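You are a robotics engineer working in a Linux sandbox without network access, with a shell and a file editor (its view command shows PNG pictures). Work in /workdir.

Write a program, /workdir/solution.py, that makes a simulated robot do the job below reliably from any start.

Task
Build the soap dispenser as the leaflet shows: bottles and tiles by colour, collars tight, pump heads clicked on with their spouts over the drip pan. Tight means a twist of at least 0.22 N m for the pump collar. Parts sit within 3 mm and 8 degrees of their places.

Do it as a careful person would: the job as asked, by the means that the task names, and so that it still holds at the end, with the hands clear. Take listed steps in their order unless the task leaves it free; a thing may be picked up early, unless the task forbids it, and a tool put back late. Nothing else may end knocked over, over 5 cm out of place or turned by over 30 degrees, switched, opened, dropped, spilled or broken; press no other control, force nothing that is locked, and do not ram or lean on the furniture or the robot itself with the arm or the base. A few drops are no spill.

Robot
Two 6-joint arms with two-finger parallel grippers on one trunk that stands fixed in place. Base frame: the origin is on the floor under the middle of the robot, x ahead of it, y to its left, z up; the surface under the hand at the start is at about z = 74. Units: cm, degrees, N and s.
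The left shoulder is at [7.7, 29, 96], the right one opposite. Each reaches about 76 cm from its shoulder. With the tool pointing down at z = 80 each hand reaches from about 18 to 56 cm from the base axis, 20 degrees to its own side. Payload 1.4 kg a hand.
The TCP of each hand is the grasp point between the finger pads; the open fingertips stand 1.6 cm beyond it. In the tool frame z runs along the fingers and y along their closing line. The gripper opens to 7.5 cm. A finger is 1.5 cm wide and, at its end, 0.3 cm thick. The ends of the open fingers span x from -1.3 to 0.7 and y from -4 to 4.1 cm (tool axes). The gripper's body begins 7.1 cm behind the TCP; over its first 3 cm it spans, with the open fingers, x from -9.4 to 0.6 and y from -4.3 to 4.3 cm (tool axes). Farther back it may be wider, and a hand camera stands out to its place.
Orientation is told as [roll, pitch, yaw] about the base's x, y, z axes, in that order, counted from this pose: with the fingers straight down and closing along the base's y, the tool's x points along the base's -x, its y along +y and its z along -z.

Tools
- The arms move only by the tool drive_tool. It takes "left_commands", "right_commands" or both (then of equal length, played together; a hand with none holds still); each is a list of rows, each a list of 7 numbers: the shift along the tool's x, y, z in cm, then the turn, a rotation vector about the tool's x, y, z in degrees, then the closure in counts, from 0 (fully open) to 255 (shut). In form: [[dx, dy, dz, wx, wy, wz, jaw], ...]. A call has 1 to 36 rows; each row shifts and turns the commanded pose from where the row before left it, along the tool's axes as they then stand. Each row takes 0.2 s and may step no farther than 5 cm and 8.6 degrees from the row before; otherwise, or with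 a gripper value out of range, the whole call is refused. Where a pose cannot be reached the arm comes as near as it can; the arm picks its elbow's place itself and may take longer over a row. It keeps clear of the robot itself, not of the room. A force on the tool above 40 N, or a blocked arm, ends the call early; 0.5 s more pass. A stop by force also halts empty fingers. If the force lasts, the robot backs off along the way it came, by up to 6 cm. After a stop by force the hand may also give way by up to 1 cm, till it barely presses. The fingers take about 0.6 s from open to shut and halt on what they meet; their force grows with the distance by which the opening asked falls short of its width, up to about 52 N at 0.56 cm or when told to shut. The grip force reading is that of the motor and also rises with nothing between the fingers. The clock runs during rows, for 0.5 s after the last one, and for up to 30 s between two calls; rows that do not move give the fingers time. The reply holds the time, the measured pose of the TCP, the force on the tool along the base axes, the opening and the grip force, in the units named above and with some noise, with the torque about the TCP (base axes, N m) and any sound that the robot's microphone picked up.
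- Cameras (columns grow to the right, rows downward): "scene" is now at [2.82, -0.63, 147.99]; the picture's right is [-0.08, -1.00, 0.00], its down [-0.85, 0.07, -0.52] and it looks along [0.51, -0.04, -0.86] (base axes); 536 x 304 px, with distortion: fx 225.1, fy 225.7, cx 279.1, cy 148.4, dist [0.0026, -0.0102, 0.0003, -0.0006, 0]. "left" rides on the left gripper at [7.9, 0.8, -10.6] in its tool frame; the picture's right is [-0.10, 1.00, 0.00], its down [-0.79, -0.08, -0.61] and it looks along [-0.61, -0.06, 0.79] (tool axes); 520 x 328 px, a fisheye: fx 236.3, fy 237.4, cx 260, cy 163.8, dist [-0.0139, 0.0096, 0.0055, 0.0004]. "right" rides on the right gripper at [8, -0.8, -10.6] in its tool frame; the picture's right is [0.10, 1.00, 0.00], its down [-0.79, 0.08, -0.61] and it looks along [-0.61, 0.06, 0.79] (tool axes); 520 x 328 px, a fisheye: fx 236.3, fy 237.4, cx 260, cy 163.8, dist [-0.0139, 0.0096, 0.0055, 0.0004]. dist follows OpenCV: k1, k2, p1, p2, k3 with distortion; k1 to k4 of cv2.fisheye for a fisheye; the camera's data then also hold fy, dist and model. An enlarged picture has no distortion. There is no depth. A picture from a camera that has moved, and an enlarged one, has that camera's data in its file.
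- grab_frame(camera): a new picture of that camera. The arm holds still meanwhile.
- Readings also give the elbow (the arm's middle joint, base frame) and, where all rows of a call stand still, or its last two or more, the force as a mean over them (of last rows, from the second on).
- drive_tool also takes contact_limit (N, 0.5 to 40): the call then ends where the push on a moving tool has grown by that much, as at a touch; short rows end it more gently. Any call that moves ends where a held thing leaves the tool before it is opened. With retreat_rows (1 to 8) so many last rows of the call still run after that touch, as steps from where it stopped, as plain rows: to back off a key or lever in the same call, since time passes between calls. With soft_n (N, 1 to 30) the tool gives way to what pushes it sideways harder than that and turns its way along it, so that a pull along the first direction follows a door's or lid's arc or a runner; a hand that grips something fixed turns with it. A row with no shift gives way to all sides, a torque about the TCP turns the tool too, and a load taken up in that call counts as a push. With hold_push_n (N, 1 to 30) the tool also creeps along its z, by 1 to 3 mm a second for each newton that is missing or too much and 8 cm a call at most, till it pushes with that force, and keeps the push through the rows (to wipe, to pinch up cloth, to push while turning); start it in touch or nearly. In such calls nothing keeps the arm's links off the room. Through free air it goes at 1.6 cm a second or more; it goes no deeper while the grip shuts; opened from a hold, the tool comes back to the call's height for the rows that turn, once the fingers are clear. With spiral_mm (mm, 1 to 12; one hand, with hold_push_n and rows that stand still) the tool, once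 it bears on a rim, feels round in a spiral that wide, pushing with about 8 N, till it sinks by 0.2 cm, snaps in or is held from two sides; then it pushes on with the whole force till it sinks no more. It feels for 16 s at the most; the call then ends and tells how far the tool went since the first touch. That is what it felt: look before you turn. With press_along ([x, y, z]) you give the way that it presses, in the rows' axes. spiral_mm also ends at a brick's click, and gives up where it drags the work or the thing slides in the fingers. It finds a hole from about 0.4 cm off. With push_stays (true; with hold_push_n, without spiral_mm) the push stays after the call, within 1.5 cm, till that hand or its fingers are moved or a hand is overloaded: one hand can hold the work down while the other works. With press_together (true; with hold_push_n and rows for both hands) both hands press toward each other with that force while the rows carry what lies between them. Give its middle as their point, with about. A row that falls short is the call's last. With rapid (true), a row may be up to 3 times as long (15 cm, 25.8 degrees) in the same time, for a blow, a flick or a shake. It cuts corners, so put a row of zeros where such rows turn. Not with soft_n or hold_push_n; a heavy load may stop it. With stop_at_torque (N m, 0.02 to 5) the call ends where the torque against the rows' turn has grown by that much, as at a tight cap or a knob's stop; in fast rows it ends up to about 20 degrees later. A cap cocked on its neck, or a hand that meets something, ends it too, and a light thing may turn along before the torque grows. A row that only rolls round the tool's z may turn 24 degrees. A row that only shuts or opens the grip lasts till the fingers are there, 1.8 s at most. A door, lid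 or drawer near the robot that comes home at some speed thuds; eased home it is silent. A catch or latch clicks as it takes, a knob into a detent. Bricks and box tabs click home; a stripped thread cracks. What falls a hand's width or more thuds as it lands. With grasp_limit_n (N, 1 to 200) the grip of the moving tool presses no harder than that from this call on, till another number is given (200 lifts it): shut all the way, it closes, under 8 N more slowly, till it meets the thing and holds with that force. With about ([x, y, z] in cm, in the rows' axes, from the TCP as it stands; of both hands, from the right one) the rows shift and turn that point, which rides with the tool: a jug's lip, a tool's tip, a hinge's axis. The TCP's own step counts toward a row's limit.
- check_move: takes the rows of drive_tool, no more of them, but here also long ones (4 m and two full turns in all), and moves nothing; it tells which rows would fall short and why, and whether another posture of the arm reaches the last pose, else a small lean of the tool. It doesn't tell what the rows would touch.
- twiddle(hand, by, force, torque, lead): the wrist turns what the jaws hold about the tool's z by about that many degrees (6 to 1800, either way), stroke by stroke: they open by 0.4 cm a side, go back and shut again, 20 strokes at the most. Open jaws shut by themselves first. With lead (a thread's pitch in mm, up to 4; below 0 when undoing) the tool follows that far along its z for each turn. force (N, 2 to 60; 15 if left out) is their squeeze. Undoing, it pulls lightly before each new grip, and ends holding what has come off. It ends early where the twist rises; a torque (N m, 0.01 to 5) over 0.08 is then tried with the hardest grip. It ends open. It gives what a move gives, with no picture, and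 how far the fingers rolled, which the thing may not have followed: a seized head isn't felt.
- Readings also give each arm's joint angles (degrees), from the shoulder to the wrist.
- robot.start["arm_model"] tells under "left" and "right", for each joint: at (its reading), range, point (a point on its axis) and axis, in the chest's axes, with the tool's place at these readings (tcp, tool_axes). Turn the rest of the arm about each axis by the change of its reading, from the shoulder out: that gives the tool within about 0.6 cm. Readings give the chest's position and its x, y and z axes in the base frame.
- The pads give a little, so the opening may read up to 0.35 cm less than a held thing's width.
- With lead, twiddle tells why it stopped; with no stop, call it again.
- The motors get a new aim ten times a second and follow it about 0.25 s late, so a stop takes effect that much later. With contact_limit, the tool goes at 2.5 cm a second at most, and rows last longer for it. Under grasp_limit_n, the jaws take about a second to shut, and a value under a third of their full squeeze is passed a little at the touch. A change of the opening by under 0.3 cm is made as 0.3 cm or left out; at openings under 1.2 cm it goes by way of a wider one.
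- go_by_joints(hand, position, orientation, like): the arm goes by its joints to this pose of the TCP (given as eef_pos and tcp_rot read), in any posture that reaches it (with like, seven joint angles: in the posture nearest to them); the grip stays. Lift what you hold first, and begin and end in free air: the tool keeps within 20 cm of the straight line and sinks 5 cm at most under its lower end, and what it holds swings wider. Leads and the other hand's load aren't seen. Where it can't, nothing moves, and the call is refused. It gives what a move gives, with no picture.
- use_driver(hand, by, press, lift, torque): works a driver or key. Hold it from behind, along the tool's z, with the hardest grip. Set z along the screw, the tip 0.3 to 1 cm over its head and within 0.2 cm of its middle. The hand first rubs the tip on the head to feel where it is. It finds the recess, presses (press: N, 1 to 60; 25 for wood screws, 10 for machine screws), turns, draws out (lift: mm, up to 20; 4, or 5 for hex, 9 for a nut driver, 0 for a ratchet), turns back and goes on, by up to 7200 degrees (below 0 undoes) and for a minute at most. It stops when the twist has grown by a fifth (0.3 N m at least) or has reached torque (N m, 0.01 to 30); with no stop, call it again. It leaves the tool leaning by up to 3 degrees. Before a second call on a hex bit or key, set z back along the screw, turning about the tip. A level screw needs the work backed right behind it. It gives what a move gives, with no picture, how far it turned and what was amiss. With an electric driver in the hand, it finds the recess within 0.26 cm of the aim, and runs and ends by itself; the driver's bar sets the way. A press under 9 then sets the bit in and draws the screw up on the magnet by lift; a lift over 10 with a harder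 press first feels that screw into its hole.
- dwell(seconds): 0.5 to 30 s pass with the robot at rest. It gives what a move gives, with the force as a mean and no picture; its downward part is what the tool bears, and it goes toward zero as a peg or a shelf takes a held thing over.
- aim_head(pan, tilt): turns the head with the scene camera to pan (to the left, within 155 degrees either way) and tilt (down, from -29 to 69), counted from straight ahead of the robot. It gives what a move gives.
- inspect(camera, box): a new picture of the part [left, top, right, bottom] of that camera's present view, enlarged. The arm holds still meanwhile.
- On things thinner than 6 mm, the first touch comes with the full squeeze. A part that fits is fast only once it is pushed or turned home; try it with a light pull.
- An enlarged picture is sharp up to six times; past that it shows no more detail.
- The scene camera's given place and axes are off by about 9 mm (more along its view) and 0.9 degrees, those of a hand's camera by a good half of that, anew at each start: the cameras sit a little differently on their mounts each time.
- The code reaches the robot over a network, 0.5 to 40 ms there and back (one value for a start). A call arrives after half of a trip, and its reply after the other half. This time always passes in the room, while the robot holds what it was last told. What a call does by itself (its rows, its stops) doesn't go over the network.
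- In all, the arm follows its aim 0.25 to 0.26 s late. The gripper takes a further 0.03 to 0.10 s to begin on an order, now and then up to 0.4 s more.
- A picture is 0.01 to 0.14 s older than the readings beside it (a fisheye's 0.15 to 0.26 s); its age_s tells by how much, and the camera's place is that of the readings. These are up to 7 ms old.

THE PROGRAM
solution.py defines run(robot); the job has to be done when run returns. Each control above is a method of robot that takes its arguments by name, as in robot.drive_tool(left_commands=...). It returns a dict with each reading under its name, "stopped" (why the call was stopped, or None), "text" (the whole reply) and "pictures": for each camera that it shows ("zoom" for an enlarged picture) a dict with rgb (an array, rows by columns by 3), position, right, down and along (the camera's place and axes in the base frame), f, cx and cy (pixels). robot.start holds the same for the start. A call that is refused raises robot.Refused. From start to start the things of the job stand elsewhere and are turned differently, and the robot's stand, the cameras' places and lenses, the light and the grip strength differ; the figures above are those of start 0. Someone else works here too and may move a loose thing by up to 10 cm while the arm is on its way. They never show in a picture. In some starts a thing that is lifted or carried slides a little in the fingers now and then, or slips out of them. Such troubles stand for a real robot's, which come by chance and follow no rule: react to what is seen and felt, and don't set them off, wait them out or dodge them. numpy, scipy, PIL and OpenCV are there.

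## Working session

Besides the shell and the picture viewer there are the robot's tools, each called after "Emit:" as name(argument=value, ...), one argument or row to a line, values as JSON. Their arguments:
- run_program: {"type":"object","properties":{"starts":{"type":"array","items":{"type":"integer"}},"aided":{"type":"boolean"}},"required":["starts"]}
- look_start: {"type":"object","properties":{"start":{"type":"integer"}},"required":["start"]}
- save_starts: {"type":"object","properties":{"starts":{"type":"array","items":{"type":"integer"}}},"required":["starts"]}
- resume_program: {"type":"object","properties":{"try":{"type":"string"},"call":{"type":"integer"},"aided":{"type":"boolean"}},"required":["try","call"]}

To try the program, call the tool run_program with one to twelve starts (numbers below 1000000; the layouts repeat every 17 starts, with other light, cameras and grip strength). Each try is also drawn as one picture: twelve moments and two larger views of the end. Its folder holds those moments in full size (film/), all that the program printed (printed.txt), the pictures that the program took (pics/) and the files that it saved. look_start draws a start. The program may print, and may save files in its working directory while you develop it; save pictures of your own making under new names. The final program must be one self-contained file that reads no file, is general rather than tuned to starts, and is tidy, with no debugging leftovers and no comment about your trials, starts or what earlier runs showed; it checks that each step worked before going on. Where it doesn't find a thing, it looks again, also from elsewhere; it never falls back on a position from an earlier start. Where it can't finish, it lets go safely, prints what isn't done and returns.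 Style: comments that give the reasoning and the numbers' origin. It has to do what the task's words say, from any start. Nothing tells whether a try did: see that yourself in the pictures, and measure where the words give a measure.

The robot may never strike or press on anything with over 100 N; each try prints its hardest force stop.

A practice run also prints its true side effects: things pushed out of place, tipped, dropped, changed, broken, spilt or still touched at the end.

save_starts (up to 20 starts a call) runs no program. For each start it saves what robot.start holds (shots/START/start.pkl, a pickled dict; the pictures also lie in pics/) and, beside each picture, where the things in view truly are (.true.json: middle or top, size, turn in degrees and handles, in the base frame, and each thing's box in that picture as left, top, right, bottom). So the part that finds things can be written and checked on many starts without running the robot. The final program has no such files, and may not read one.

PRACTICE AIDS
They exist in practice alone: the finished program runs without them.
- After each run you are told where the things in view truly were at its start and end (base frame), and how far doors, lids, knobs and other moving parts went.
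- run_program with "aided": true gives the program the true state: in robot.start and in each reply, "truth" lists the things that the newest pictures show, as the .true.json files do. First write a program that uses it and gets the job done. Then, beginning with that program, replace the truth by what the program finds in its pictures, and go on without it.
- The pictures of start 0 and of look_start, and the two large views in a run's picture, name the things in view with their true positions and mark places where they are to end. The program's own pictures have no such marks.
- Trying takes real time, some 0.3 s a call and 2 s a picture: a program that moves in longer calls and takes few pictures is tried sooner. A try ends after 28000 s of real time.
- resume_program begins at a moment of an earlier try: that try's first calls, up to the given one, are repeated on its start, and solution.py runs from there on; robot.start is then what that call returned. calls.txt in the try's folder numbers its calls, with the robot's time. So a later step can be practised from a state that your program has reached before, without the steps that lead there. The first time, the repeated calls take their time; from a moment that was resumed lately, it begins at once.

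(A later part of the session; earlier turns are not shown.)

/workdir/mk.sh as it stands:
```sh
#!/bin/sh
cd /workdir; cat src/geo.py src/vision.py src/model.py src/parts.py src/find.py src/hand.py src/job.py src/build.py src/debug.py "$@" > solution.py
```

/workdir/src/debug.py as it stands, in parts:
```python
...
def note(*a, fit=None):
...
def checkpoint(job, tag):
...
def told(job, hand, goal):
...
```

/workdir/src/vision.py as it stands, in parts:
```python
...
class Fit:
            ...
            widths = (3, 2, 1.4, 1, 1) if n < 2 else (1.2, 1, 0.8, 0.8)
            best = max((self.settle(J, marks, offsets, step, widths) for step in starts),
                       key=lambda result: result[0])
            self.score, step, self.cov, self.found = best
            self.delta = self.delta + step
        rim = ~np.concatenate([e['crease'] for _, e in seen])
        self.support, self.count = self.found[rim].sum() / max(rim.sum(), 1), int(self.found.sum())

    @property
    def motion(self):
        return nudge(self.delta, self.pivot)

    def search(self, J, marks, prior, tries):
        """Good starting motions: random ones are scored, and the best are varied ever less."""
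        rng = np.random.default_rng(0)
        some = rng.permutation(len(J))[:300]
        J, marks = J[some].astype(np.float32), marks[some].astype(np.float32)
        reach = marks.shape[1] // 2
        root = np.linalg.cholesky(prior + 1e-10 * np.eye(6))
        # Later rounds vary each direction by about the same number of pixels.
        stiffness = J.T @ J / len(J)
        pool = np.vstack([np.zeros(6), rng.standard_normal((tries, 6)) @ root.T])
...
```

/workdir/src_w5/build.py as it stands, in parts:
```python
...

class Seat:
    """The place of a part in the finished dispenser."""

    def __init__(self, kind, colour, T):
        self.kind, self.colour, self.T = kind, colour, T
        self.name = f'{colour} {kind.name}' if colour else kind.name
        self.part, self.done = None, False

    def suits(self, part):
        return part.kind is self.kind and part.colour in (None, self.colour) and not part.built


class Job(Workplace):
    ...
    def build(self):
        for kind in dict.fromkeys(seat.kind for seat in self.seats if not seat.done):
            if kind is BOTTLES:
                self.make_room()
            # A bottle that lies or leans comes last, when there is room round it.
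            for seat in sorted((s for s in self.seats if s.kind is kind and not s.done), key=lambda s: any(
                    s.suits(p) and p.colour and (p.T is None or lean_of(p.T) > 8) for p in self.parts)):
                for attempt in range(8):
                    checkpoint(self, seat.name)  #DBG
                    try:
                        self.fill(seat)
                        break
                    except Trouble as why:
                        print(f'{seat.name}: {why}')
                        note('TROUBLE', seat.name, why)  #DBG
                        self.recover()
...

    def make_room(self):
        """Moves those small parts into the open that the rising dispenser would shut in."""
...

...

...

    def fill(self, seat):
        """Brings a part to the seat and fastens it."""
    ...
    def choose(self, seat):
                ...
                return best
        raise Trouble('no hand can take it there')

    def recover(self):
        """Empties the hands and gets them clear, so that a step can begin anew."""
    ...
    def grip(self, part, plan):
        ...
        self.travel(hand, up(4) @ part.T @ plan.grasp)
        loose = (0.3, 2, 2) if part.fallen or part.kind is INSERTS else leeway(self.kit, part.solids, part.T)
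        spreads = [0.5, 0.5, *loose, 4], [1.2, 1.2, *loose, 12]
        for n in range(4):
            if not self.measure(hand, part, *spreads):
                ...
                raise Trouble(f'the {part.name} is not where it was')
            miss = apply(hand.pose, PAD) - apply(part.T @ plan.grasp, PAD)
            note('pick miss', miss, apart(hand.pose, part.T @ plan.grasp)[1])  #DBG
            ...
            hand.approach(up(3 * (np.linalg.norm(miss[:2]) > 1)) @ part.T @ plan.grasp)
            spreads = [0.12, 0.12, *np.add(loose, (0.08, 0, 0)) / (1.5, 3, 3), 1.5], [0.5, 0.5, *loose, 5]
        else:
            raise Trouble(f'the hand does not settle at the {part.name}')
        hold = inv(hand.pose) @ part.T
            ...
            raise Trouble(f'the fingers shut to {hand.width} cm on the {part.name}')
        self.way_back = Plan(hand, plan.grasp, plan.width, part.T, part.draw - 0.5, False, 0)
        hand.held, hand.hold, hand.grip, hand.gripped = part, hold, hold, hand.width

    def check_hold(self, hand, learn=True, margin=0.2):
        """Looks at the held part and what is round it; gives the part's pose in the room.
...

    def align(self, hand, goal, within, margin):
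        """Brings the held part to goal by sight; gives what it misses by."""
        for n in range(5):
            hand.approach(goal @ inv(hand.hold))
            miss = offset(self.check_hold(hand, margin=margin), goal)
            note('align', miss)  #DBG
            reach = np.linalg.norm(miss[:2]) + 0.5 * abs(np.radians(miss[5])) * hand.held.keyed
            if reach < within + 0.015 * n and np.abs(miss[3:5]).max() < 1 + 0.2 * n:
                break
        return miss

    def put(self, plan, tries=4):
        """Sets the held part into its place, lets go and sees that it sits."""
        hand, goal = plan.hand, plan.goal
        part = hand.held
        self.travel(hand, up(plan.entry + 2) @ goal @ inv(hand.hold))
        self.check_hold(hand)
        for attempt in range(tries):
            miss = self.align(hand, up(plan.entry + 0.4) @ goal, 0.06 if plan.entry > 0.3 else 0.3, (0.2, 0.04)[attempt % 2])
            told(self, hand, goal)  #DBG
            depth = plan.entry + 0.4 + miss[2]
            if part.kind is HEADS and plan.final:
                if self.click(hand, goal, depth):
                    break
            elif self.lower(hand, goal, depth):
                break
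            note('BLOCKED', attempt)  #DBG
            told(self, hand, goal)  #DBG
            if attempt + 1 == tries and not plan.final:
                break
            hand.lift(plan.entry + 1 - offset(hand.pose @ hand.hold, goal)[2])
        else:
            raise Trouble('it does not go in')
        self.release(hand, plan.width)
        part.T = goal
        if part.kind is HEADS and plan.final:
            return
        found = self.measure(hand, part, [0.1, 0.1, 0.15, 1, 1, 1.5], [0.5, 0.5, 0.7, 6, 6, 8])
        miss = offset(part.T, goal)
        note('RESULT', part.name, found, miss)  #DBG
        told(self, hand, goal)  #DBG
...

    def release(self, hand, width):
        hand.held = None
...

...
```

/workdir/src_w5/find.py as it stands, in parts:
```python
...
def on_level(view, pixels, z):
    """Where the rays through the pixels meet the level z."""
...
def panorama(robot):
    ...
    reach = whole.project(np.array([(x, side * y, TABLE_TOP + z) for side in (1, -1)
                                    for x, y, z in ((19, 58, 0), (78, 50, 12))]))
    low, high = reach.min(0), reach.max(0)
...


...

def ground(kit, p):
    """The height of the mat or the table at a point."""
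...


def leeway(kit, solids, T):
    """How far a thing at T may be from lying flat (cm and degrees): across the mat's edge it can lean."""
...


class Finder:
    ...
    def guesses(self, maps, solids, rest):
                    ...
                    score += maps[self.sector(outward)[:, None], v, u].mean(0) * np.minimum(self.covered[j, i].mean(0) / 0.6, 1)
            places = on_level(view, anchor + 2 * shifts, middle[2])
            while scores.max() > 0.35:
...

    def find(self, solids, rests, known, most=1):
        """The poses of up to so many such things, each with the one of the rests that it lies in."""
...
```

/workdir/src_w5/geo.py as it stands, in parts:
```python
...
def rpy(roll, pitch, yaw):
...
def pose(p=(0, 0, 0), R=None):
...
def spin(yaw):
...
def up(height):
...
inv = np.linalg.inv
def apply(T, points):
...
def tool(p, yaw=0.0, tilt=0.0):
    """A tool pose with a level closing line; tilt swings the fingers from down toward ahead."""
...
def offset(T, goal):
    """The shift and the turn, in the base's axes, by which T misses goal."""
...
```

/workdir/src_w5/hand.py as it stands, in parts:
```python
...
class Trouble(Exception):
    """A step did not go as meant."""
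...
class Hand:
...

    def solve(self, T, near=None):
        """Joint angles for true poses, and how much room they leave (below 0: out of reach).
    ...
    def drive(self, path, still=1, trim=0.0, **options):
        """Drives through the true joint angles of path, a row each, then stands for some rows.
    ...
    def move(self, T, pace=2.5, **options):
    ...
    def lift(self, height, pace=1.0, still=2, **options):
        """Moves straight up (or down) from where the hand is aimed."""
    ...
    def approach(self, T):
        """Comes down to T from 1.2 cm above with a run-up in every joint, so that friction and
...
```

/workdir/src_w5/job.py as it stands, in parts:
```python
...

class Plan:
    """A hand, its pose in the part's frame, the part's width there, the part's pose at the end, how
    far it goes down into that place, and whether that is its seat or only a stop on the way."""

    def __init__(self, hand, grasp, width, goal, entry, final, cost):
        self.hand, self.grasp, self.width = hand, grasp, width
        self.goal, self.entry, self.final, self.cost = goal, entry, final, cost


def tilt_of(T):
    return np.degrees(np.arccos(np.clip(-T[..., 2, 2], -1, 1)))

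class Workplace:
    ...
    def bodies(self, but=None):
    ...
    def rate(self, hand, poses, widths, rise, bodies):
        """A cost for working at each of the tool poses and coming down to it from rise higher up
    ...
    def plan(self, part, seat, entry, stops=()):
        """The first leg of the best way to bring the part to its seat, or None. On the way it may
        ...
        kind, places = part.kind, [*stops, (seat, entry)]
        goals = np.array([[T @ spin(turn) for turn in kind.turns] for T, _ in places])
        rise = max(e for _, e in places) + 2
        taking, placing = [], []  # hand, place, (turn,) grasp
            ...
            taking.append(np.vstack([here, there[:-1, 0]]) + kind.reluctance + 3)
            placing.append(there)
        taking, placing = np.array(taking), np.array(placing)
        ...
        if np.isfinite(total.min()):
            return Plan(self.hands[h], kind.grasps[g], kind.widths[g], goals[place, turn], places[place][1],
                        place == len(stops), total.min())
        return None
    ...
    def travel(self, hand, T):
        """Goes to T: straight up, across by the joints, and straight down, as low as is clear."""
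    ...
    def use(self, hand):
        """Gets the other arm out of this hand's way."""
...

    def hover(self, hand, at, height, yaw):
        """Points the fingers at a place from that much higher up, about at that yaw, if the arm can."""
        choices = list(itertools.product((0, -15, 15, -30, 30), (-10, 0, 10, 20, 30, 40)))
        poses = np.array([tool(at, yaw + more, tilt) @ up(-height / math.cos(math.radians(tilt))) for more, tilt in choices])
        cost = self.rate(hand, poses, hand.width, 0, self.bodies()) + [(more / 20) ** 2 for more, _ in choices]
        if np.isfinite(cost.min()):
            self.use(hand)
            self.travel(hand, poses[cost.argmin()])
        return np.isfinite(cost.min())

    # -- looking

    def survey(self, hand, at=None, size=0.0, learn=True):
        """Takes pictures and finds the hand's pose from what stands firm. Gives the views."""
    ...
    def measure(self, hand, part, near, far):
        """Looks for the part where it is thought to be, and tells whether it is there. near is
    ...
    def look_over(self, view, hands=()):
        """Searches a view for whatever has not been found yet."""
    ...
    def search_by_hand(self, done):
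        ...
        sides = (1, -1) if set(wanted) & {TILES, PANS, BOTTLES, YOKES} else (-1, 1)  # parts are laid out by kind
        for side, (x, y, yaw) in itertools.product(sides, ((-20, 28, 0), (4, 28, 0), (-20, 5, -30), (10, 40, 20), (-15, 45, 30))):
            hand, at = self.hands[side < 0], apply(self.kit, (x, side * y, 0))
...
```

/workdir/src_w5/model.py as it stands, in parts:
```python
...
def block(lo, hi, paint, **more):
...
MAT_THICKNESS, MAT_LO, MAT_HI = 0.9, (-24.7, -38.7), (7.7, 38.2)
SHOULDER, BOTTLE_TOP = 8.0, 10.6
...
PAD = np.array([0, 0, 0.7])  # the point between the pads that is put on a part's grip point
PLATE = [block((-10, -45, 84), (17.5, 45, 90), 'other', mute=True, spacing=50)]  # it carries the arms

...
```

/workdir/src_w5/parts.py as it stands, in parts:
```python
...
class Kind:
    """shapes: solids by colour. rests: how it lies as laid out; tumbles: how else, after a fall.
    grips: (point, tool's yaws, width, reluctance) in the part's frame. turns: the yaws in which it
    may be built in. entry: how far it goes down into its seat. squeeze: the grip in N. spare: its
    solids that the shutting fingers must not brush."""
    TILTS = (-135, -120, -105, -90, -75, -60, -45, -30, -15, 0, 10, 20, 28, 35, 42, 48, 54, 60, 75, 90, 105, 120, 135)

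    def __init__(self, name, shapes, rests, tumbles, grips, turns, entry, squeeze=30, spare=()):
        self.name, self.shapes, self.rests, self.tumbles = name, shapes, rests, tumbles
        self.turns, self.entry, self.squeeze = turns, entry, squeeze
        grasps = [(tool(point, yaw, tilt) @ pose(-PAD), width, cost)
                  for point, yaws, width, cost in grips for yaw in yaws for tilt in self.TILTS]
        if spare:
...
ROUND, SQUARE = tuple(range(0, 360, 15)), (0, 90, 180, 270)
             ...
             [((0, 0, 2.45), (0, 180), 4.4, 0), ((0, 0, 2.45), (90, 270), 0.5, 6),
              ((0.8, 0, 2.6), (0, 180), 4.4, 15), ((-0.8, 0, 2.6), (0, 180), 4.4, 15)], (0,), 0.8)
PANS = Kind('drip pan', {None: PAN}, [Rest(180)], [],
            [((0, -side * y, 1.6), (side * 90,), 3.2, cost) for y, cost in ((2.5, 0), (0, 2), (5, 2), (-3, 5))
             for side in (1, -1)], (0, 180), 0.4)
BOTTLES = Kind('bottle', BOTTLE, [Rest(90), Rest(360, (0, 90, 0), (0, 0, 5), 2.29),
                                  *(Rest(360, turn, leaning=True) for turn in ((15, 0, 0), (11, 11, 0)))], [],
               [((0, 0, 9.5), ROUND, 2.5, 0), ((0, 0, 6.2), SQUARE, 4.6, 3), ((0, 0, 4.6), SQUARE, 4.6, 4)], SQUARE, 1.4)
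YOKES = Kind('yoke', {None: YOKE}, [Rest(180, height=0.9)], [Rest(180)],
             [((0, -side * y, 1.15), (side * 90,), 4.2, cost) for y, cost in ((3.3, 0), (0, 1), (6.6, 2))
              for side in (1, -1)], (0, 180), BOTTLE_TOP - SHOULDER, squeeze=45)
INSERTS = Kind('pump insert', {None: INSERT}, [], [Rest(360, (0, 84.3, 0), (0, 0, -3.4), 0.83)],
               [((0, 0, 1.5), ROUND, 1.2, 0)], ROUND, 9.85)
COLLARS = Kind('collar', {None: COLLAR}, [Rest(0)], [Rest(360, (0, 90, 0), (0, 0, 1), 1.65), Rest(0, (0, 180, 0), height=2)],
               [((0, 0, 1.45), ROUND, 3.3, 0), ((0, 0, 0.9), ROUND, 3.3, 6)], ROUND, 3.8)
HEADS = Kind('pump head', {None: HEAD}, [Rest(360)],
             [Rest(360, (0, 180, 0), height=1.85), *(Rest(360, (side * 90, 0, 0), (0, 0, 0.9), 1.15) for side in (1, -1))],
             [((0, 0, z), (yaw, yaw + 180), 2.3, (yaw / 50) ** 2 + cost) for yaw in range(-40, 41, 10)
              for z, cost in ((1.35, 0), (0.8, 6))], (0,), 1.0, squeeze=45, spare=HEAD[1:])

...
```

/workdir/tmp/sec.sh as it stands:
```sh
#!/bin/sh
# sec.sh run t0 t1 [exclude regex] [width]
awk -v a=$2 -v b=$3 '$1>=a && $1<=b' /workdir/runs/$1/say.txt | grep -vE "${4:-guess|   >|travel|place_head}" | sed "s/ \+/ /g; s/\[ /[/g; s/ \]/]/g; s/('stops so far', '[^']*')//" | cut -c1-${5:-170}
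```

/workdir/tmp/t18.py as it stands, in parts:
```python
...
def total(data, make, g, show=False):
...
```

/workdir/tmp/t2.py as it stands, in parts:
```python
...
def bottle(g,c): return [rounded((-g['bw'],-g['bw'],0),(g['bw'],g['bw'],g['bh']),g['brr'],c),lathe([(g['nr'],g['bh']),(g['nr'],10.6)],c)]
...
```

```bash
cd /workdir && python3 - <<'E'
import re
def sub(f,old,new,n=1):
    s=open(f).read(); assert s.count(old)>=1,(f,old); open(f,'w').write(s.replace(old,new) if n==0 else s.replace(old,new,n))
def between(f,a,b,new):
    s=open(f).read(); i=s.index(a); j=s.index(b,i); open(f,'w').write(s[:i]+new+s[j:])
open('tmp/ed.py','w').write('''def sub(f,old,new):
    f='/workdir/src/'+f+'.py'; s=open(f).read(); assert s.count(old)==1,(f,old,s.count(old)); open(f,'w').write(s.replace(old,new))
def span(f,a,b,new):
    f='/workdir/src/'+f+'.py'; s=open(f).read(); assert s.count(a)==1,(a,s.count(a)); i=s.index(a); j=s.index(b,i); open(f,'w').write(s[:i]+new+s[j:])
''')
exec(open('tmp/ed.py').read())
sub('model',"block((-10, -45, 84), (17.5, 45, 90), 'other'","block((-10, -46.5, 80), (16.3, 46.5, 84.5), 'other'")
# mat edge
span('find','def ground(kit, p):','def leeway','''def ground(kit, p, margin=0.0):
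    """The height of the mat or the table at a point, for a mat that is wider by margin all round."""
    xy = (p[:2] - kit[:2, 3]) @ kit[:2, :2]
    return kit[2, 3] - MAT_THICKNESS * (np.maximum(MAT_LO - xy, xy - MAT_HI).max() > margin)


''')
span('find',"            places = on_level(view, anchor + 2 * shifts, middle[2])","    def find(self",'''            places = on_level(view, anchor + 2 * shifts, self.kit[2, 3] + height / 2)
            while scores.max() > 0.35:
                k, n = np.unravel_index(scores.argmax(), scores.shape)
                # What has its middle at the mat's very edge still stands on the mat.
                there = on_level(view, anchor + 2 * shifts[n], ground(self.kit, places[n], 0.5) + height / 2)[0]
                yield scores[k, n], pose(there - middle) @ poses[k]
                scores[:, np.linalg.norm(places - places[n], axis=1) < max(radius, 2.3)] = 0

''')
# kinds
span('parts','    """shapes: solids by colour.','        grasps = [(tool','''    """shapes: solids by colour. rests: how it lies as laid out; tumbles: how else, after a fall.
    grips: (point, tool's yaws, width, reluctance) in the part's frame. turns: the yaws in which it
    may be built in. entry: how far it goes down into its seat; caught: the height over its seat under
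    which it is past every rim. squeeze: the grip in N. spare: its solids that the shutting fingers
    must not brush. leans: by how much it may be tipped back as it goes in, to lengthen the arm's reach."""
    TILTS = (-135, -120, -105, -90, -75, -60, -45, -30, -15, 0, 10, 20, 28, 35, 42, 48, 54, 60, 75, 90, 105, 120, 135)

    def __init__(self, name, shapes, rests, tumbles, grips, turns, entry, caught, squeeze=30, spare=(), leans=(0,)):
        self.name, self.shapes, self.rests, self.tumbles = name, shapes, rests, tumbles
        self.turns, self.leans, self.entry, self.caught, self.squeeze = turns, leans, entry, caught, squeeze
''')
sub('parts',"(0,), 0.8)","(0,), 0.8, 0.35)")
sub('parts',"(0, 180), 0.4)","(0, 180), 0.4, 0.2)")
sub('parts',"SQUARE, 1.4)","SQUARE, 1.4, 0.4)")
sub('parts',"BOTTLE_TOP - SHOULDER, squeeze=45)","BOTTLE_TOP - SHOULDER, 0.55, squeeze=45, leans=(0, 5))")
sub('parts',"ROUND, 9.85)","ROUND, 9.85, 0.5)")
sub('parts',"ROUND, 3.8)","ROUND, 3.8, 0.35)")
sub('parts',"(0,), 1.0, squeeze=45","(0,), 1.0, 0.75, squeeze=45")
# plan
span('job','class Plan:','def tilt_of','''class Plan:
    """A hand, its pose in the part's frame, the part's width there, the part's pose at the end and
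    as it is held to go in, how far it goes down into that place, and whether that is its seat or
    only a stop on the way."""

    def __init__(self, hand, grasp, width, goal, held_at, entry, final, cost):
        self.hand, self.grasp, self.width = hand, grasp, width
        self.goal, self.held_at, self.entry, self.final, self.cost = goal, held_at, entry, final, cost


''')
sub('job',"        goals = np.array([[T @ spin(turn) for turn in kind.turns] for T, _ in places])\n",
"""        leans, turns = np.array(list(itertools.product(kind.leans, kind.turns))).T
        goals = np.array([[T @ pose(R=rpy(0, -lean, 0)) @ spin(turn) for lean, turn in zip(leans, turns)] for T, _ in places])
""")
sub('job',"            placing.append(there)","            placing.append(there + leans[:, None])")
sub('job',"""kind.widths[g], goals[place, turn], places[place][1],
                        place == len(stops), total.min())""","""kind.widths[g], places[place][0] @ spin(turns[turn]),
                        goals[place, turn], places[place][1], place == len(stops), total.min())""")
span('job','    def hover(self','    # -- looking','''    def hover(self, hand, at, height, yaw):
        """Points the fingers at a place from that much higher up, about at that yaw, if the arm can."""
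        choices = list(itertools.product((0, -15, 15, -30, 30, -50, 50), (-20, -10, 0, 10, 20, 30, 40)))
        poses = np.array([tool(at, yaw + more, tilt) @ up(-height / math.cos(math.radians(tilt))) for more, tilt in choices])
        cost = self.rate(hand, poses, hand.width, 0, self.bodies()) + [(more / 20) ** 2 for more, _ in choices]
        cost += 10 * ((poses @ hand.mount)[:, 0, 3] < min(PLATE[0].box[-1, 0], 40 - at[0]))  # the plate hides what is near
        if np.isfinite(cost.min()):
            self.use(hand)
            self.travel(hand, poses[cost.argmin()])
        return np.isfinite(cost.min())

''')
span('job',"        for side, (x, y, yaw) in itertools.product(sides","XXXX",'') if False else None
s=open('src/job.py').read(); i=s.index("        for side, (x, y, yaw) in itertools.product(sides")
open('src/job.py','w').write(s[:i]+'''        for side, (x, y) in itertools.product(sides, ((-19, 30), (0, 28), (-19, 8), (12, 40), (-10, 46), (-28, 40))):
            hand, at = self.hands[side < 0], apply(self.kit, (x, side * y, 0))
            at[0] = max(at[0], 22)
            if not done() and self.hover(hand, at, 24, 0):
                for view in self.survey(hand, at, 18)[::-1]:
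                    self.look_over(view, [hand])
''')
# build
span('build',"                for attempt in range(8):","    def make_room",'''                troubles = []
                while not seat.done:
                    checkpoint(self, seat.name)  #DBG
                    try:
                        self.fill(seat)
                    except Trouble as why:
                        print(f'{seat.name}: {why}')
                        note('TROUBLE', seat.name, why)  #DBG
                        self.recover()
                        troubles.append(str(why))
                        if len(troubles) == 10 or troubles.count(str(why)) == 4:
                            return

''')
sub('build',"""        raise Trouble('no hand can take it there')
""","""        for part in parts:  # seen from afar, it may not lie quite as it seemed
            hand = self.hands[int(part.T[1, 3] < 0)]
            if self.hover(hand, apply(part.T, part.middle), 10, 0):
                self.find_again(hand, part)
        raise Trouble('no hand can take it there')

    def find_again(self, hand, part, close=False):
        \"\"\"Measures a loose part that was last seen from afar, or close by. If it is gone, it counts as lost.\"\"\"
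        loose = (0.3, 2, 2) if part.fallen or part.kind is INSERTS else leeway(self.kit, part.solids, part.T)
        spreads = [0.5, 0.5, *loose, 4], [1.2, 1.2, *loose, 12]
        if close:
            spreads = [0.12, 0.12, *np.add(loose, (0.08, 0, 0)) / (1.5, 3, 3), 1.5], [0.5, 0.5, *loose, 5]
        if not self.measure(hand, part, *spreads):
            part.last, part.T = part.T, None
            raise Trouble(f'the {part.name} is not where it was')
""")
span('build',"        loose = (0.3, 2, 2) if part.fallen or part.kind is INSERTS else leeway(self.kit, part.solids, part.T)\n        spreads = [0.5, 0.5, *loose, 4], [1.2, 1.2, *loose, 12]\n        for n in range(4):","            miss = apply(hand.pose, PAD)",'''        for n in range(5):
            self.find_again(hand, part, close=n > 0)
''')
sub('build',"            spreads = [0.12, 0.12, *np.add(loose, (0.08, 0, 0)) / (1.5, 3, 3), 1.5], [0.5, 0.5, *loose, 5]\n        else:\n","        else:\n")
sub('build',"plan.width, part.T, part.draw - 0.5, False, 0)","plan.width, part.T, part.T, part.draw - 0.5, False, 0)")
span('build',"    def align(self","    def release(self",'''    def align(self, hand, goal, within, margin):
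        """Brings the held part to goal by sight."""
        for n in range(4):
            hand.approach(goal @ inv(hand.hold))
            miss = offset(self.check_hold(hand, margin=margin), goal)
            note('align', miss)  #DBG
            reach = np.linalg.norm(miss[:2]) + 0.5 * abs(np.radians(miss[5])) * hand.held.keyed
            if reach < within + 0.03 * n and np.abs(miss[3:5]).max() < 1 + 0.3 * n:
                break

    def put(self, plan, tries=3):
        """Sets the held part into its place, lets go and sees that it sits."""
        hand, goal = plan.hand, plan.held_at
        part = hand.held
        fitted = plan.entry > 0.3  # else it is only set down
        self.travel(hand, up(plan.entry + 2) @ goal @ inv(hand.hold))
        self.check_hold(hand)
        for attempt in range(tries):
            self.align(hand, shove(attempt) @ up(plan.entry + 0.4) @ goal, 0.08 if fitted else 0.3, (0.2, 0.04)[attempt % 2])
            told(self, hand, goal)  #DBG
            caught = part.kind.caught if fitted else 0.8
            # A collar that has come near its thread is caught by it, and would lift the bottle.
            if self.lower(hand, goal, caught) or part.kind is COLLARS and height_of(hand, goal) < 0.6:
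                break
            note('BLOCKED', attempt)  #DBG
            told(self, hand, goal)  #DBG
            if attempt + 1 == tries and not plan.final:
                break
            hand.lift(plan.entry + 1 - height_of(hand, goal))
        else:
            raise Trouble('it does not go in')
        if part.kind is HEADS and plan.final:
            self.click(hand, goal)
        self.release(hand, plan.width)
        part.T = goal = plan.goal
        if part.kind in (COLLARS, HEADS) and plan.final:  # these are looked at as they are fastened
            return
        found = self.measure(hand, part, [0.1, 0.1, 0.15, 1, 1, 1.5], [0.5, 0.5, 0.7, 6, 6, 8])
        miss = offset(part.T, goal)
        note('RESULT', part.name, found, miss)  #DBG
        told(self, hand, goal)  #DBG
        if not found:
            part.last, part.T, part.fallen = goal, None, True
            raise Trouble('it is not to be seen where it was put')
        if plan.final:
            # The task allows 3 mm and 8 degrees; a part that has gone home is well within that.
            if np.linalg.norm(miss[:2]) > 0.3 or miss[2] > 0.25 or np.linalg.norm(miss[3:5]) > 4 or abs(miss[5]) > 5 and part.kind.turns is not ROUND:
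                raise Trouble('it does not sit right')
            part.T = goal

    def lower(self, hand, goal, caught):
        """Lowers the held part until it bears on something; tells whether that is less than caught over goal.

        Friction makes the force reading too rough for this. The arm gives by 1 cm for about 14 N,
        so how far it trails its command tells the push, and short steps keep that under 15 N."""
        free, top, searches = hand.lag, height_of(hand, goal), 0
        for _ in range(40):
            height = height_of(hand, goal)
            left = height - hand.lag + free + 0.3
            if hand.lag - free > 0.45 and height > caught:
                searches += 1
                if searches > 3 or not self.feel_round(hand, free + 0.35):
                    break
            elif hand.lag - free > 0.45 or left < 0.05:
                break
            else:
                hand.lift(-min(left, 1.0 if 2.3 < height < top - 0.7 else 0.45), 0.5, still=1)
        note('felt', offset(hand.pose @ hand.hold, goal), 'searches', searches)  #DBG
        return height_of(hand, goal) < caught

    def feel_round(self, hand, lag):
        """Slides the held part over the rim that it bears on, in a widening spiral, till it sinks."""
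        if MODE[0] % 2:  #DBG
            return builtin(hand)  #DBG
        level, middle = hand.pose[2, 3], hand.poses(hand.aimed)
        middle[2, 3] = level - lag
        # Friction holds the part back by 1 to 3 mm, so the command circles that much wider than it does.
        for arc in np.linspace(0, 1, 40).reshape(-1, 4):
            radius, angle = 0.15 + 0.5 * arc, 10 * np.pi * arc
            shifts = np.c_[radius * np.cos(angle), radius * np.sin(angle), -0.2 * arc]
            hand.drive(hand.solve(np.array([pose(s) @ middle for s in shifts]), np.tile(hand.joints, (4, 1)))[0])
            if hand.pose[2, 3] < level - 0.17:
                middle[:2, 3] = hand.pose[:2, 3]
                hand.move(middle)
                note('SANK', arc[-1])  #DBG
                return True
        return False

    def click(self, hand, goal):
        """Presses the held head down its stem until it snaps on. That takes 25 N at the most."""
        for _ in range(9):
            note('click', hand.force[2], height_of(hand, goal), hand.heard)  #DBG
            if 'snap' in hand.heard or 'click' in hand.heard or hand.force[2] > 31:
                break
            hand.lift(-0.3, 0.3)
        # The arm is eased again: pulling would lift the bottle, and pushing would make it jump.
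        hand.lift(max(0.0, hand.lag - 0.2), 0.4)

''')
sub('build',"        self.check_hold(hand)\n        for attempt in range(tries):","        self.check_hold(hand)\n        hand.heard = ''\n        for attempt in range(tries):")
sub('build',"class Seat:",'''def height_of(hand, goal):
    """How far the held part is over goal."""
    return offset(hand.pose @ hand.hold, goal)[2]


class Seat:''')
sub('hand',"    def solve(self, T, near=None):",'''    @property
    def lag(self):
        """How much higher the tool is than it was told to be."""
        return (self.pose - self.poses(self.aimed))[2, 3]

    def solve(self, T, near=None):''')
open('src/debug.py','a').write('''
MODE = [0]; SHOVE = 0.0
def shove(attempt):
    MODE[0] += SHOVE > 0
    a = 2.4 * MODE[0]
    note('SHOVE', MODE[0] % 2 and 'builtin' or 'own', SHOVE * (attempt == 0))
    return pose(SHOVE * (attempt == 0) * np.array([math.cos(a), math.sin(a), 0]))
def builtin(hand):
    level = hand.pose[2, 3]
    hand.drive([], still=3, hold_push_n=6, spiral_mm=5, press_along=[*map(float, hand.reading[:3, :3].T @ [0, 0, -1])])
    note('BUILTIN', level - hand.pose[2, 3], hand.reply['text'][:400].replace('\\n', ' '))
    hand.aim, hand.lead = hand.motors, hand.slack
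    return hand.pose[2, 3] < level - 0.17
''')
E
echo "SHOVE = 0.22" > tmp/x.py; ./mk.sh tmp/x.py; python3 -c "import solution"; (python3 tmp/t23.py 16 12 > tmp/a.txt & python3 tmp/t22.py x 1 8 10 11 12 > tmp/b.txt; wait); cat tmp/a.txt tmp/b.txt
```

```text
16 40 4s | til l28/28:6 | til l20/20:5 | til l28/28:5 | pan l0/0:5 | bot l42/42:6 | bot l28/28:5 | bot l35/35:6 | yok l54/54:8 | ins r60/60:10 | ins r54/54:9 | ins r42/42:8 | col l28/28:6(4s) [l42 110] | col r42/42:7 [l42 100] | col r35/35:6 [r48 100] | hea l42/42:8 | hea l0/0:12(18s) l35/35:7 | hea !!it is no
12 27 3s | til l28/28:5 | til l10/10:6 | til r28/28:5 | pan r10/10:6 | bot l20/20:4 | bot r20/20:4 | bot l33/60:14 | yok r10/10:3 | ins r20/20:6 | ins r20/20:6 | ins r20/20:6 | col r10/10:4(5s) [r10 120] | col r0/0:4 [r10 120] | col r0/0:4 [r0 120] | hea r10/10:9 | hea r0/0:7 | hea !!it is no
===== 1 69
===== 8 67
===== 10 65
head MISSING [([0.0, -0.0], 0), ([25.9, -8.6], 3)] 6.1 0.89/0.79/0.67 0.83/0.79/0.67 0.59/0.52/0.38 0.57/0.62/0.55 0.57/0.81/0.53
===== 11 67
head MISSING [([0.0, -0.0], 0), ([0.0, -0.1], 0)] 4.6 0.90/0.90/0.64 0.88/0.87/0.71 0.67/0.87/0.71 0.63/0.90/0.64 0.61/0.40/0.22
===== 12 64
```

```bash
cd /workdir && python3 -c "
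import cv2,numpy as np
a=[cv2.imread(f'tmp/pano{s}.jpg') for s in (11,12)]; print(a[0].shape)
a=[x[x.shape[0]//3:,x.shape[1]//2:] for x in a]; h=min(x.shape[0] for x in a)
cv2.imwrite('tmp/m.png',np.hstack([x[-h:] for x in a]))"
```

```text
(599, 1567, 3)
```

View /workdir/tmp/m.png

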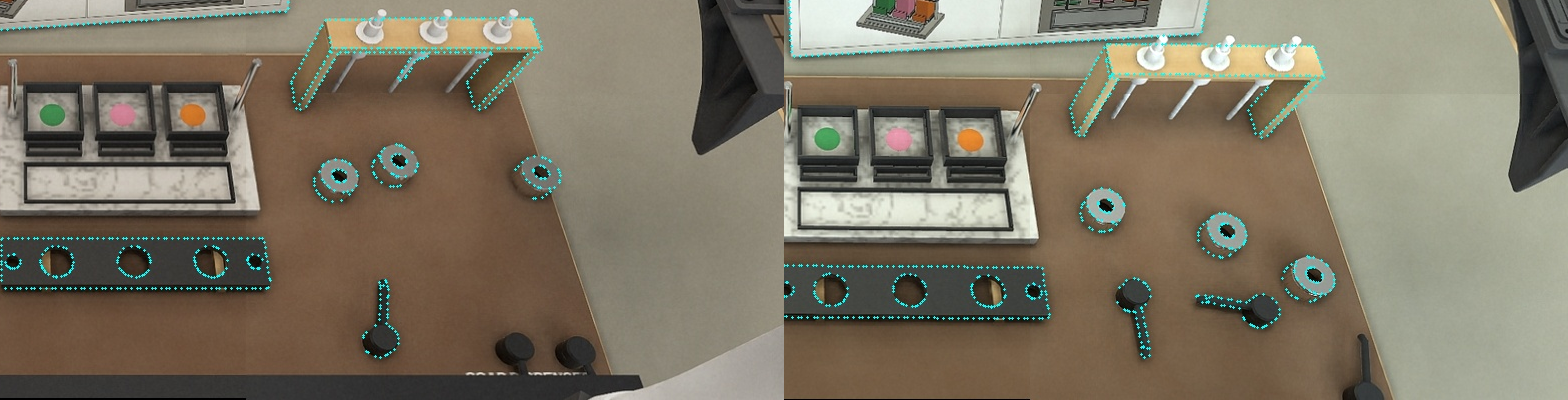

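```bash
cd /workdir && python3 - <<'E'
exec(open('tmp/ed.py').read())
sub('find',"((19, 58, 0), (78, 50, 12))","((16, 56, 0), (78, 50, 12))")
E
./mk.sh tmp/x.py; python3 -c "import solution"
```

```text
(no output)
```

Emit:
run_program(
  starts=[16,11],
  aided=true,
)

```text
start 16: the program ran to its end; ended at 1292 s after 923 calls; force stops 0; side effects: none; picture: runs/022_start16/film.png
truly, at the start (base frame, cm): green refill bottle middle [69.3, 29.4, 79.3], turned 90.0 degrees; green name tile middle [47.5, 22.4, 76.4], turned -90.0 degrees; pump insert middle [60.5, -15.5, 82.1], turned -90.0 degrees; pink refill bottle middle [53.2, 21.9, 80.2], turned 115.0 degrees; pink name tile middle [47.5, 38.0, 76.4], turned -90.0 degrees; pump insert middle [60.5, -21.0, 82.1], turned -90.0 degrees; orange refill bottle middle [58.3, 42.9, 80.2], turned -119.0 degrees; orange name tile middle [47.5, 30.2, 76.4], turned -90.0 degrees; pump insert middle [60.5, -26.5, 82.1], turned -90.0 degrees; black yoke middle [43.0, 5.0, 76.2], turned -90.0 degrees; steel drip pan middle [39.6, 35.6, 75.6], turned -113.0 degrees; pump collar middle [50.2, -10.2, 75.9], turned -54.0 degrees; pump head middle [39.3, -9.9, 75.8], turned 91.0 degrees; pump collar middle [51.0, -21.0, 75.9], turned -90.0 degrees; pump head middle [40.9, -21.0, 75.8], turned -90.0 degrees; pump collar middle [48.6, -30.8, 75.9], turned 147.0 degrees
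truly, at the end (base frame, cm): green refill bottle middle [57.6, 11.6, 81.8], turned 90.0 degrees; green name tile middle [53.8, 11.7, 78.0], turned -89.0 degrees; pump insert middle [57.5, 11.6, 83.7], turned -29.0 degrees; pink refill bottle middle [57.6, 5.0, 81.8], turned 179.0 degrees; pink name tile middle [53.8, 5.1, 78.0], turned -90.0 degrees; pump insert middle [57.6, 5.1, 83.7], turned -36.0 degrees; orange refill bottle middle [57.6, -1.6, 81.8], turned -91.0 degrees; orange name tile middle [53.7, -1.6, 78.0], turned -90.0 degrees; pump insert middle [57.5, -1.6, 83.7], turned -32.0 degrees; black yoke middle [57.6, 5.0, 84.9], turned -90.0 degrees; steel drip pan middle [50.5, 5.0, 77.2], turned 90.0 degrees; pump collar middle [57.6, 11.6, 86.6], turned -65.0 degrees; pump head middle [40.5, -1.4, 75.8], turned -57.0 degrees; pump collar middle [57.6, -1.6, 86.6], turned -45.0 degrees; pump head middle [55.4, 11.6, 90.1], turned -90.0 degrees; pump collar middle [57.6, 5.0, 86.6], turned -167.0 degrees
pink collar: the arm was stopped on its way: None
pink pump head: the hand does not settle at the pump head
pink pump head: the hand does not settle at the pump head
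pink pump head: the hand does not settle at the pump head
pink pump head: the hand does not settle at the pump head
Not done: pink pump head, orange pump head

start 11: the program ran to its end; ended at 113 s after 66 calls; force stops 0; side effects: none; picture: runs/022_start11/film.png
truly, at the start (base frame, cm): green refill bottle middle [43.3, 18.1, 80.2], turned 11.0 degrees; green name tile middle [32.5, 7.4, 76.4], turned -90.0 degrees; pump insert middle [45.5, -30.5, 82.1], turned -90.0 degrees; pink refill bottle middle [44.0, 7.4, 80.2], turned -90.0 degrees; pink name tile middle [32.5, 23.0, 76.4], turned -90.0 degrees; pump insert middle [45.5, -36.0, 82.1], turned -90.0 degrees; orange refill bottle middle [39.4, 28.8, 80.2], turned 155.0 degrees; orange name tile middle [32.5, 15.2, 76.4], turned -90.0 degrees; pump insert middle [45.5, -41.5, 82.1], turned -90.0 degrees; black yoke middle [28.0, -10.0, 76.2], turned -90.0 degrees; steel drip pan middle [22.6, 16.5, 75.6], turned -134.0 degrees; pump collar middle [36.0, -29.0, 75.9], turned -90.0 degrees; pump head middle [23.4, -30.5, 75.8], turned 76.0 degrees; pump collar middle [37.5, -34.7, 75.9], turned -2.0 degrees; pump head middle [18.6, -40.8, 75.8], turned -92.0 degrees; pump collar middle [36.3, -47.2, 75.9], turned -27.0 degrees
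truly, at the end (base frame, cm): green refill bottle middle [43.3, 18.1, 80.2], turned 11.0 degrees; green name tile middle [32.5, 7.4, 76.4], turned -90.0 degrees; pump insert middle [45.5, -30.5, 82.1], turned -90.0 degrees; pink refill bottle middle [44.0, 7.4, 80.2], turned -90.0 degrees; pink name tile middle [32.5, 23.0, 76.4], turned -90.0 degrees; pump insert middle [45.5, -36.0, 82.1], turned -90.0 degrees; orange refill bottle middle [39.4, 28.8, 80.2], turned 155.0 degrees; orange name tile middle [32.5, 15.2, 76.4], turned -90.0 degrees; pump insert middle [45.5, -41.5, 82.1], turned -90.0 degrees; black yoke middle [28.0, -10.0, 76.2], turned -90.0 degrees; steel drip pan middle [22.6, 16.5, 75.6], turned -134.0 degrees; pump collar middle [36.0, -29.0, 75.9], turned -90.0 degrees; pump head middle [23.4, -30.5, 75.8], turned 76.0 degrees; pump collar middle [37.5, -34.7, 75.9], turned -2.0 degrees; pump head middle [18.6, -40.8, 75.8], turned -92.0 degrees; pump collar middle [36.3, -47.2, 75.9], turned -27.0 degrees
green tile: the arm was stopped: None
green tile: the arm was stopped: None
green tile: the arm was stopped: None
green tile: the arm was stopped: None
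Not done: green tile, pink tile, orange tile, drip pan, green bottle, pink bottle, orange bottle, yoke, green pump insert, pink pump insert, orange pump insert, green collar, pink collar, orange collar, green pump head, pink pump head, orange pump head
```

```bash
cd /workdir; grep -E "SHOVE|SANK|BUILTIN|felt|BLOCKED|=====|TROUBLE|SLID" runs/022_start16/say.txt | sed 's/  */ /g' | cut -c1-210 | head -90
```

```text
71 ===== green tile left final True tilts 28.0 28.0 cost 5.52 [53.41 12.54 76.45] 
86 SHOVE builtin 0.22 
94 felt [-0.01 0.11 -0.11 -0.2 -0.48 0.09] searches 0 
97 ===== pink tile left final True tilts 19.98 20.0 cost 4.96 [53.44 5.94 76.45] 
114 SHOVE own 0.22 
141 felt [ 0.14 -0.15 0.69 -0.13 0.93 -0.46] searches 1 
141 BLOCKED 0 
142 SHOVE builtin 0.0 
144 SLID [-0.06 0. -0.21 0.21 -1.29 0.05] 
154 felt [ 0.03 0.06 0.02 -0.14 -0.45 0.21] searches 0 
157 ===== orange tile left final True tilts 27.99 28.0 cost 5.49 [53.48 -0.66 76.45] 
173 SHOVE own 0.22 
186 SANK 0.18 
188 felt [-0.06 -0.04 -0.05 0.06 -0.44 -0.22] searches 1 
191 ===== drip pan left final True tilts 10.63 10.0 cost 5.78 [50.14 5.92 76.45] 
210 SHOVE builtin 0.22 
220 felt [ 0.07 0.01 -0.09 0.16 0.18 0.17] searches 0 
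223 ===== green bottle left final True tilts 41.99 42.0 cost 6.85 [57.21 12.56 76.45] 
247 SHOVE own 0.22 
256 felt [-0.01 0.09 -0.06 -0.39 0.13 0.04] searches 0 
259 ===== pink bottle left final True tilts 34.96 35.0 cost 5.56 [57.24 5.96 76.45] 
275 SHOVE builtin 0.22 
282 felt [-0.05 0.01 -0.11 0.32 0. 0.58] searches 0 
285 ===== orange bottle left final True tilts 41.97 42.0 cost 6.49 [57.28 -0.64 76.45] 
302 SHOVE own 0.22 
325 felt [ 1.37 -0.11 1.31 -0.4 -0.8 0.34] searches 1 
325 BLOCKED 0 
326 SHOVE builtin 0.0 
328 SLID [-0.21 -0.01 -0.19 -0.35 0.18 -0.53] 
338 felt [ 0.03 -0.03 -0.06 0.19 -0.06 0.14] searches 0 
341 ===== yoke left final True tilts 47.99 48.0 cost 12.45 [57.24 5.96 84.45] 
356 SHOVE own 0.22 
367 felt [ 0.07 -0.33 -0.02 -0.53 0.22 -0.09] searches 0 
370 ===== green pump insert right final True tilts 60.1 60.0 cost 10.27 [57.21 12.56 87.05] 
394 SHOVE builtin 0.22 
416 felt [ 0.08 0.22 0.11 0.33 -0.33 -0.11] searches 0 
419 ===== pink pump insert right final True tilts 54.05 54.0 cost 9.5 [57.24 5.96 87.05] 
437 SHOVE own 0.22 
459 SANK 0.18 
462 felt [-0.09 -0.2 0.14 0.12 0.02 0.17] searches 1 
465 ===== orange pump insert right final True tilts 42.1 42.0 cost 8.24 [57.28 -0.64 87.05] 
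482 SHOVE builtin 0.22 
506 felt [ 0.37 -0.26 -0.02 0.24 0.19 -0.01] searches 0 
509 ===== green collar left final True tilts 35.0 35.0 cost 6.37 [57.21 12.56 86.25] 
537 SHOVE own 0.22 
550 felt [-0.02 0.1 -0.01 -0.36 -0.1 0.05] searches 0 
696 ===== pink collar right final True tilts 42.01 42.0 cost 7.82 [57.24 5.96 86.25] 
722 SHOVE builtin 0.22 
754 BUILTIN 0.6 time_s: 753.8 left_eef_pos: [26.85, 45.17, 101.32] left_tcp_rot: [-1.1, -1.0, 4.0] left_contact_force: [-0.8, -0.5, -0.2] left_mean force: [-0.92, -1.02, -1.09] left_moment: [0.03, 0.05, 0.06] l
755 felt [ 0.12 0.49 0.26 4.29 -6.28 -0.19] searches 1 
760 TROUBLE pink collar the arm was stopped on its way: None 
920 ===== orange collar right final True tilts 35.0 35.0 cost 6.54 [57.28 -0.64 86.25] 
940 SHOVE own 0.22 
951 felt [ 0.21 0.09 0.01 -0.04 -0.1 -0.1 ] searches 0 
1109 ===== green pump head left final True tilts 42.0 42.0 cost 8.08 [57.21 12.56 89.1 ] 
1138 SHOVE builtin 0.22 
1147 felt [ 0.27 -0.08 0.63 -0.4 -1.28 0.24] searches 0 
1159 ===== pink pump head left final False tilts 0.01 0.0 cost 12.11 [41.79 0.6 74.9 ] 
1209 SHOVE own 0.22 
1214 felt [ 0.12 -0.06 -0.1 0.18 0.28 0.23] searches 0 
1217 ===== pink pump head left final True tilts 34.74 35.0 cost 7.12 [57.24 5.96 89.1 ] 
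1233 TROUBLE pink pump head the hand does not settle at the pump head 
1236 ===== pink pump head left final True tilts 34.84 35.0 cost 7.08 [57.24 5.96 89.1 ] 
1250 TROUBLE pink pump head the hand does not settle at the pump head 
1253 ===== pink pump head left final True tilts 34.94 35.0 cost 7.16 [57.24 5.96 89.1 ] 
1267 TROUBLE pink pump head the hand does not settle at the pump head 
1270 ===== pink pump head left final True tilts 35.0 35.0 cost 7.18 [57.24 5.96 89.1 ] 
1284 TROUBLE pink pump head the hand does not settle at the pump head 
```

```bash
cd /workdir && tmp/sec.sh 022_start11 55 90 'guess|place_head|locate' 330 | head -24
```

```text
55 > l 2 [27.06 46.91 100.98] lag [0.11 -0.06 -0.02] [0.07 0.01 0.02] F [-0.23 -0.13 -0.2] M [0. -0.03 -0.01] w 2.05 0.1 
56 > l 2 [27.05 46.9 100.98] lag [0.13 -0.07 0.] [0.07 0.01 0.02] F [-0.26 0. 0.25] M [-0.01 0.01 0.01] w 6.04 0.1 
57 > l 2 [27.05 46.9 100.98] lag [0.13 -0.07 0.] [0.07 0.01 0.02] F [0.08 0.1 -0.69] M [0. 0.02 0.] w 6.04 0.0 
57 calibrate left [0.42 -0.31 0.43 0.05 0.2 0.13] 0.98 [f008]
57 calibrate left [-0.01 -0.01 -0.02 -0.03 0.02 0.01] 1.0 [f009]
57 travel right [27. -47. 101.] rise 0 lack 0.1 
60 > r 15 [27. -47.1 100.93] lag [-0.03 -0.08 -0.07] [-0.14 0.1 -0.11] F [0.34 0.05 -0.53] M [-0.05 0.03 -0.08] w 5.97 0.0 
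60 travel left [33.58 -4.79 93.9] rise 0 lack 0.1 
65 > l 21 [33.53 -4.61 94.03] lag [-0.04 0.17 0.13] [0.01 0.06 -0.16] F [-3.56 4.66 -2.14] M [-0.04 0. -0.03] w 6.04 0.0 
65 travel left [38.41 -4.25 93.9] rise 0 lack 0.1 
68 > l 10 [38.41 -4.21 94.09] lag [0.02 0.06 0.18] [0.06 -0.48 0.34] F [-5.45 4.94 -2.34] M [0. -0.02 0.05] w 6.04 0.1 
68 travel left [33.4 -8.94 93.9] rise 0 lack 0.1 
72 > l 15 [33.46 -9.04 93.84] lag [0.01 -0. -0.05] [-0.13 0.36 0.02] F [-0.92 2.66 -1.39] M [-0.01 0.02 -0.02] w 6.04 0.0 
72 CHECKPOINT 39 green tile cpu 68.11 
72 ===== green tile right final True tilts 27.99 28.0 cost 5.45 [39.29 -4.55 76.45] 
72 travel left [27. 47. 101.] rise 0 lack 0.1 
78 > l 23 [26.68 47.02 100.85] lag [-0.32 0.08 -0.15] [-0.02 0.11 0.28] F [3.66 2.87 2.11] M [0.03 0.05 0.03] w 6.04 0.1 
78 travel right [32.78 6.3 81.97] rise 2 lack 0.1 
84 > r 28 [32.58 6.38 82.1] lag [-0.2 0.09 0.14] [0.38 0.01 -0.13] F [-0.54 -0.23 1.73] M [-0.05 0.01 -0.01] w 5.97 0.0 
84 fit green tile [-0.13 0.04 0.09 0.07 -0.06 0.33] [0.03 0.01 0.02 0.23 0.29 0.39] sup 0.98 score 0.9 179 [f014]
84 fit green tile [-0.13 0.04 0.09 0.07 -0.06 0.34] [0.03 0.01 0.02 0.23 0.29 0.4] sup 0.98 score 0.9 179 [f015]
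84 pick miss [0.11 -0.28 3.87] 0.78 
85 > r 7 [32.59 6.33 79.99] lag [-0.25 0.12 1.94] [0.14 -0.51 -0.65] F [1.7 1.3 0.9] M [0.02 0.04 0.08] w 5.97 0.1 
85 TROUBLE green tile the arm was stopped: None 
```

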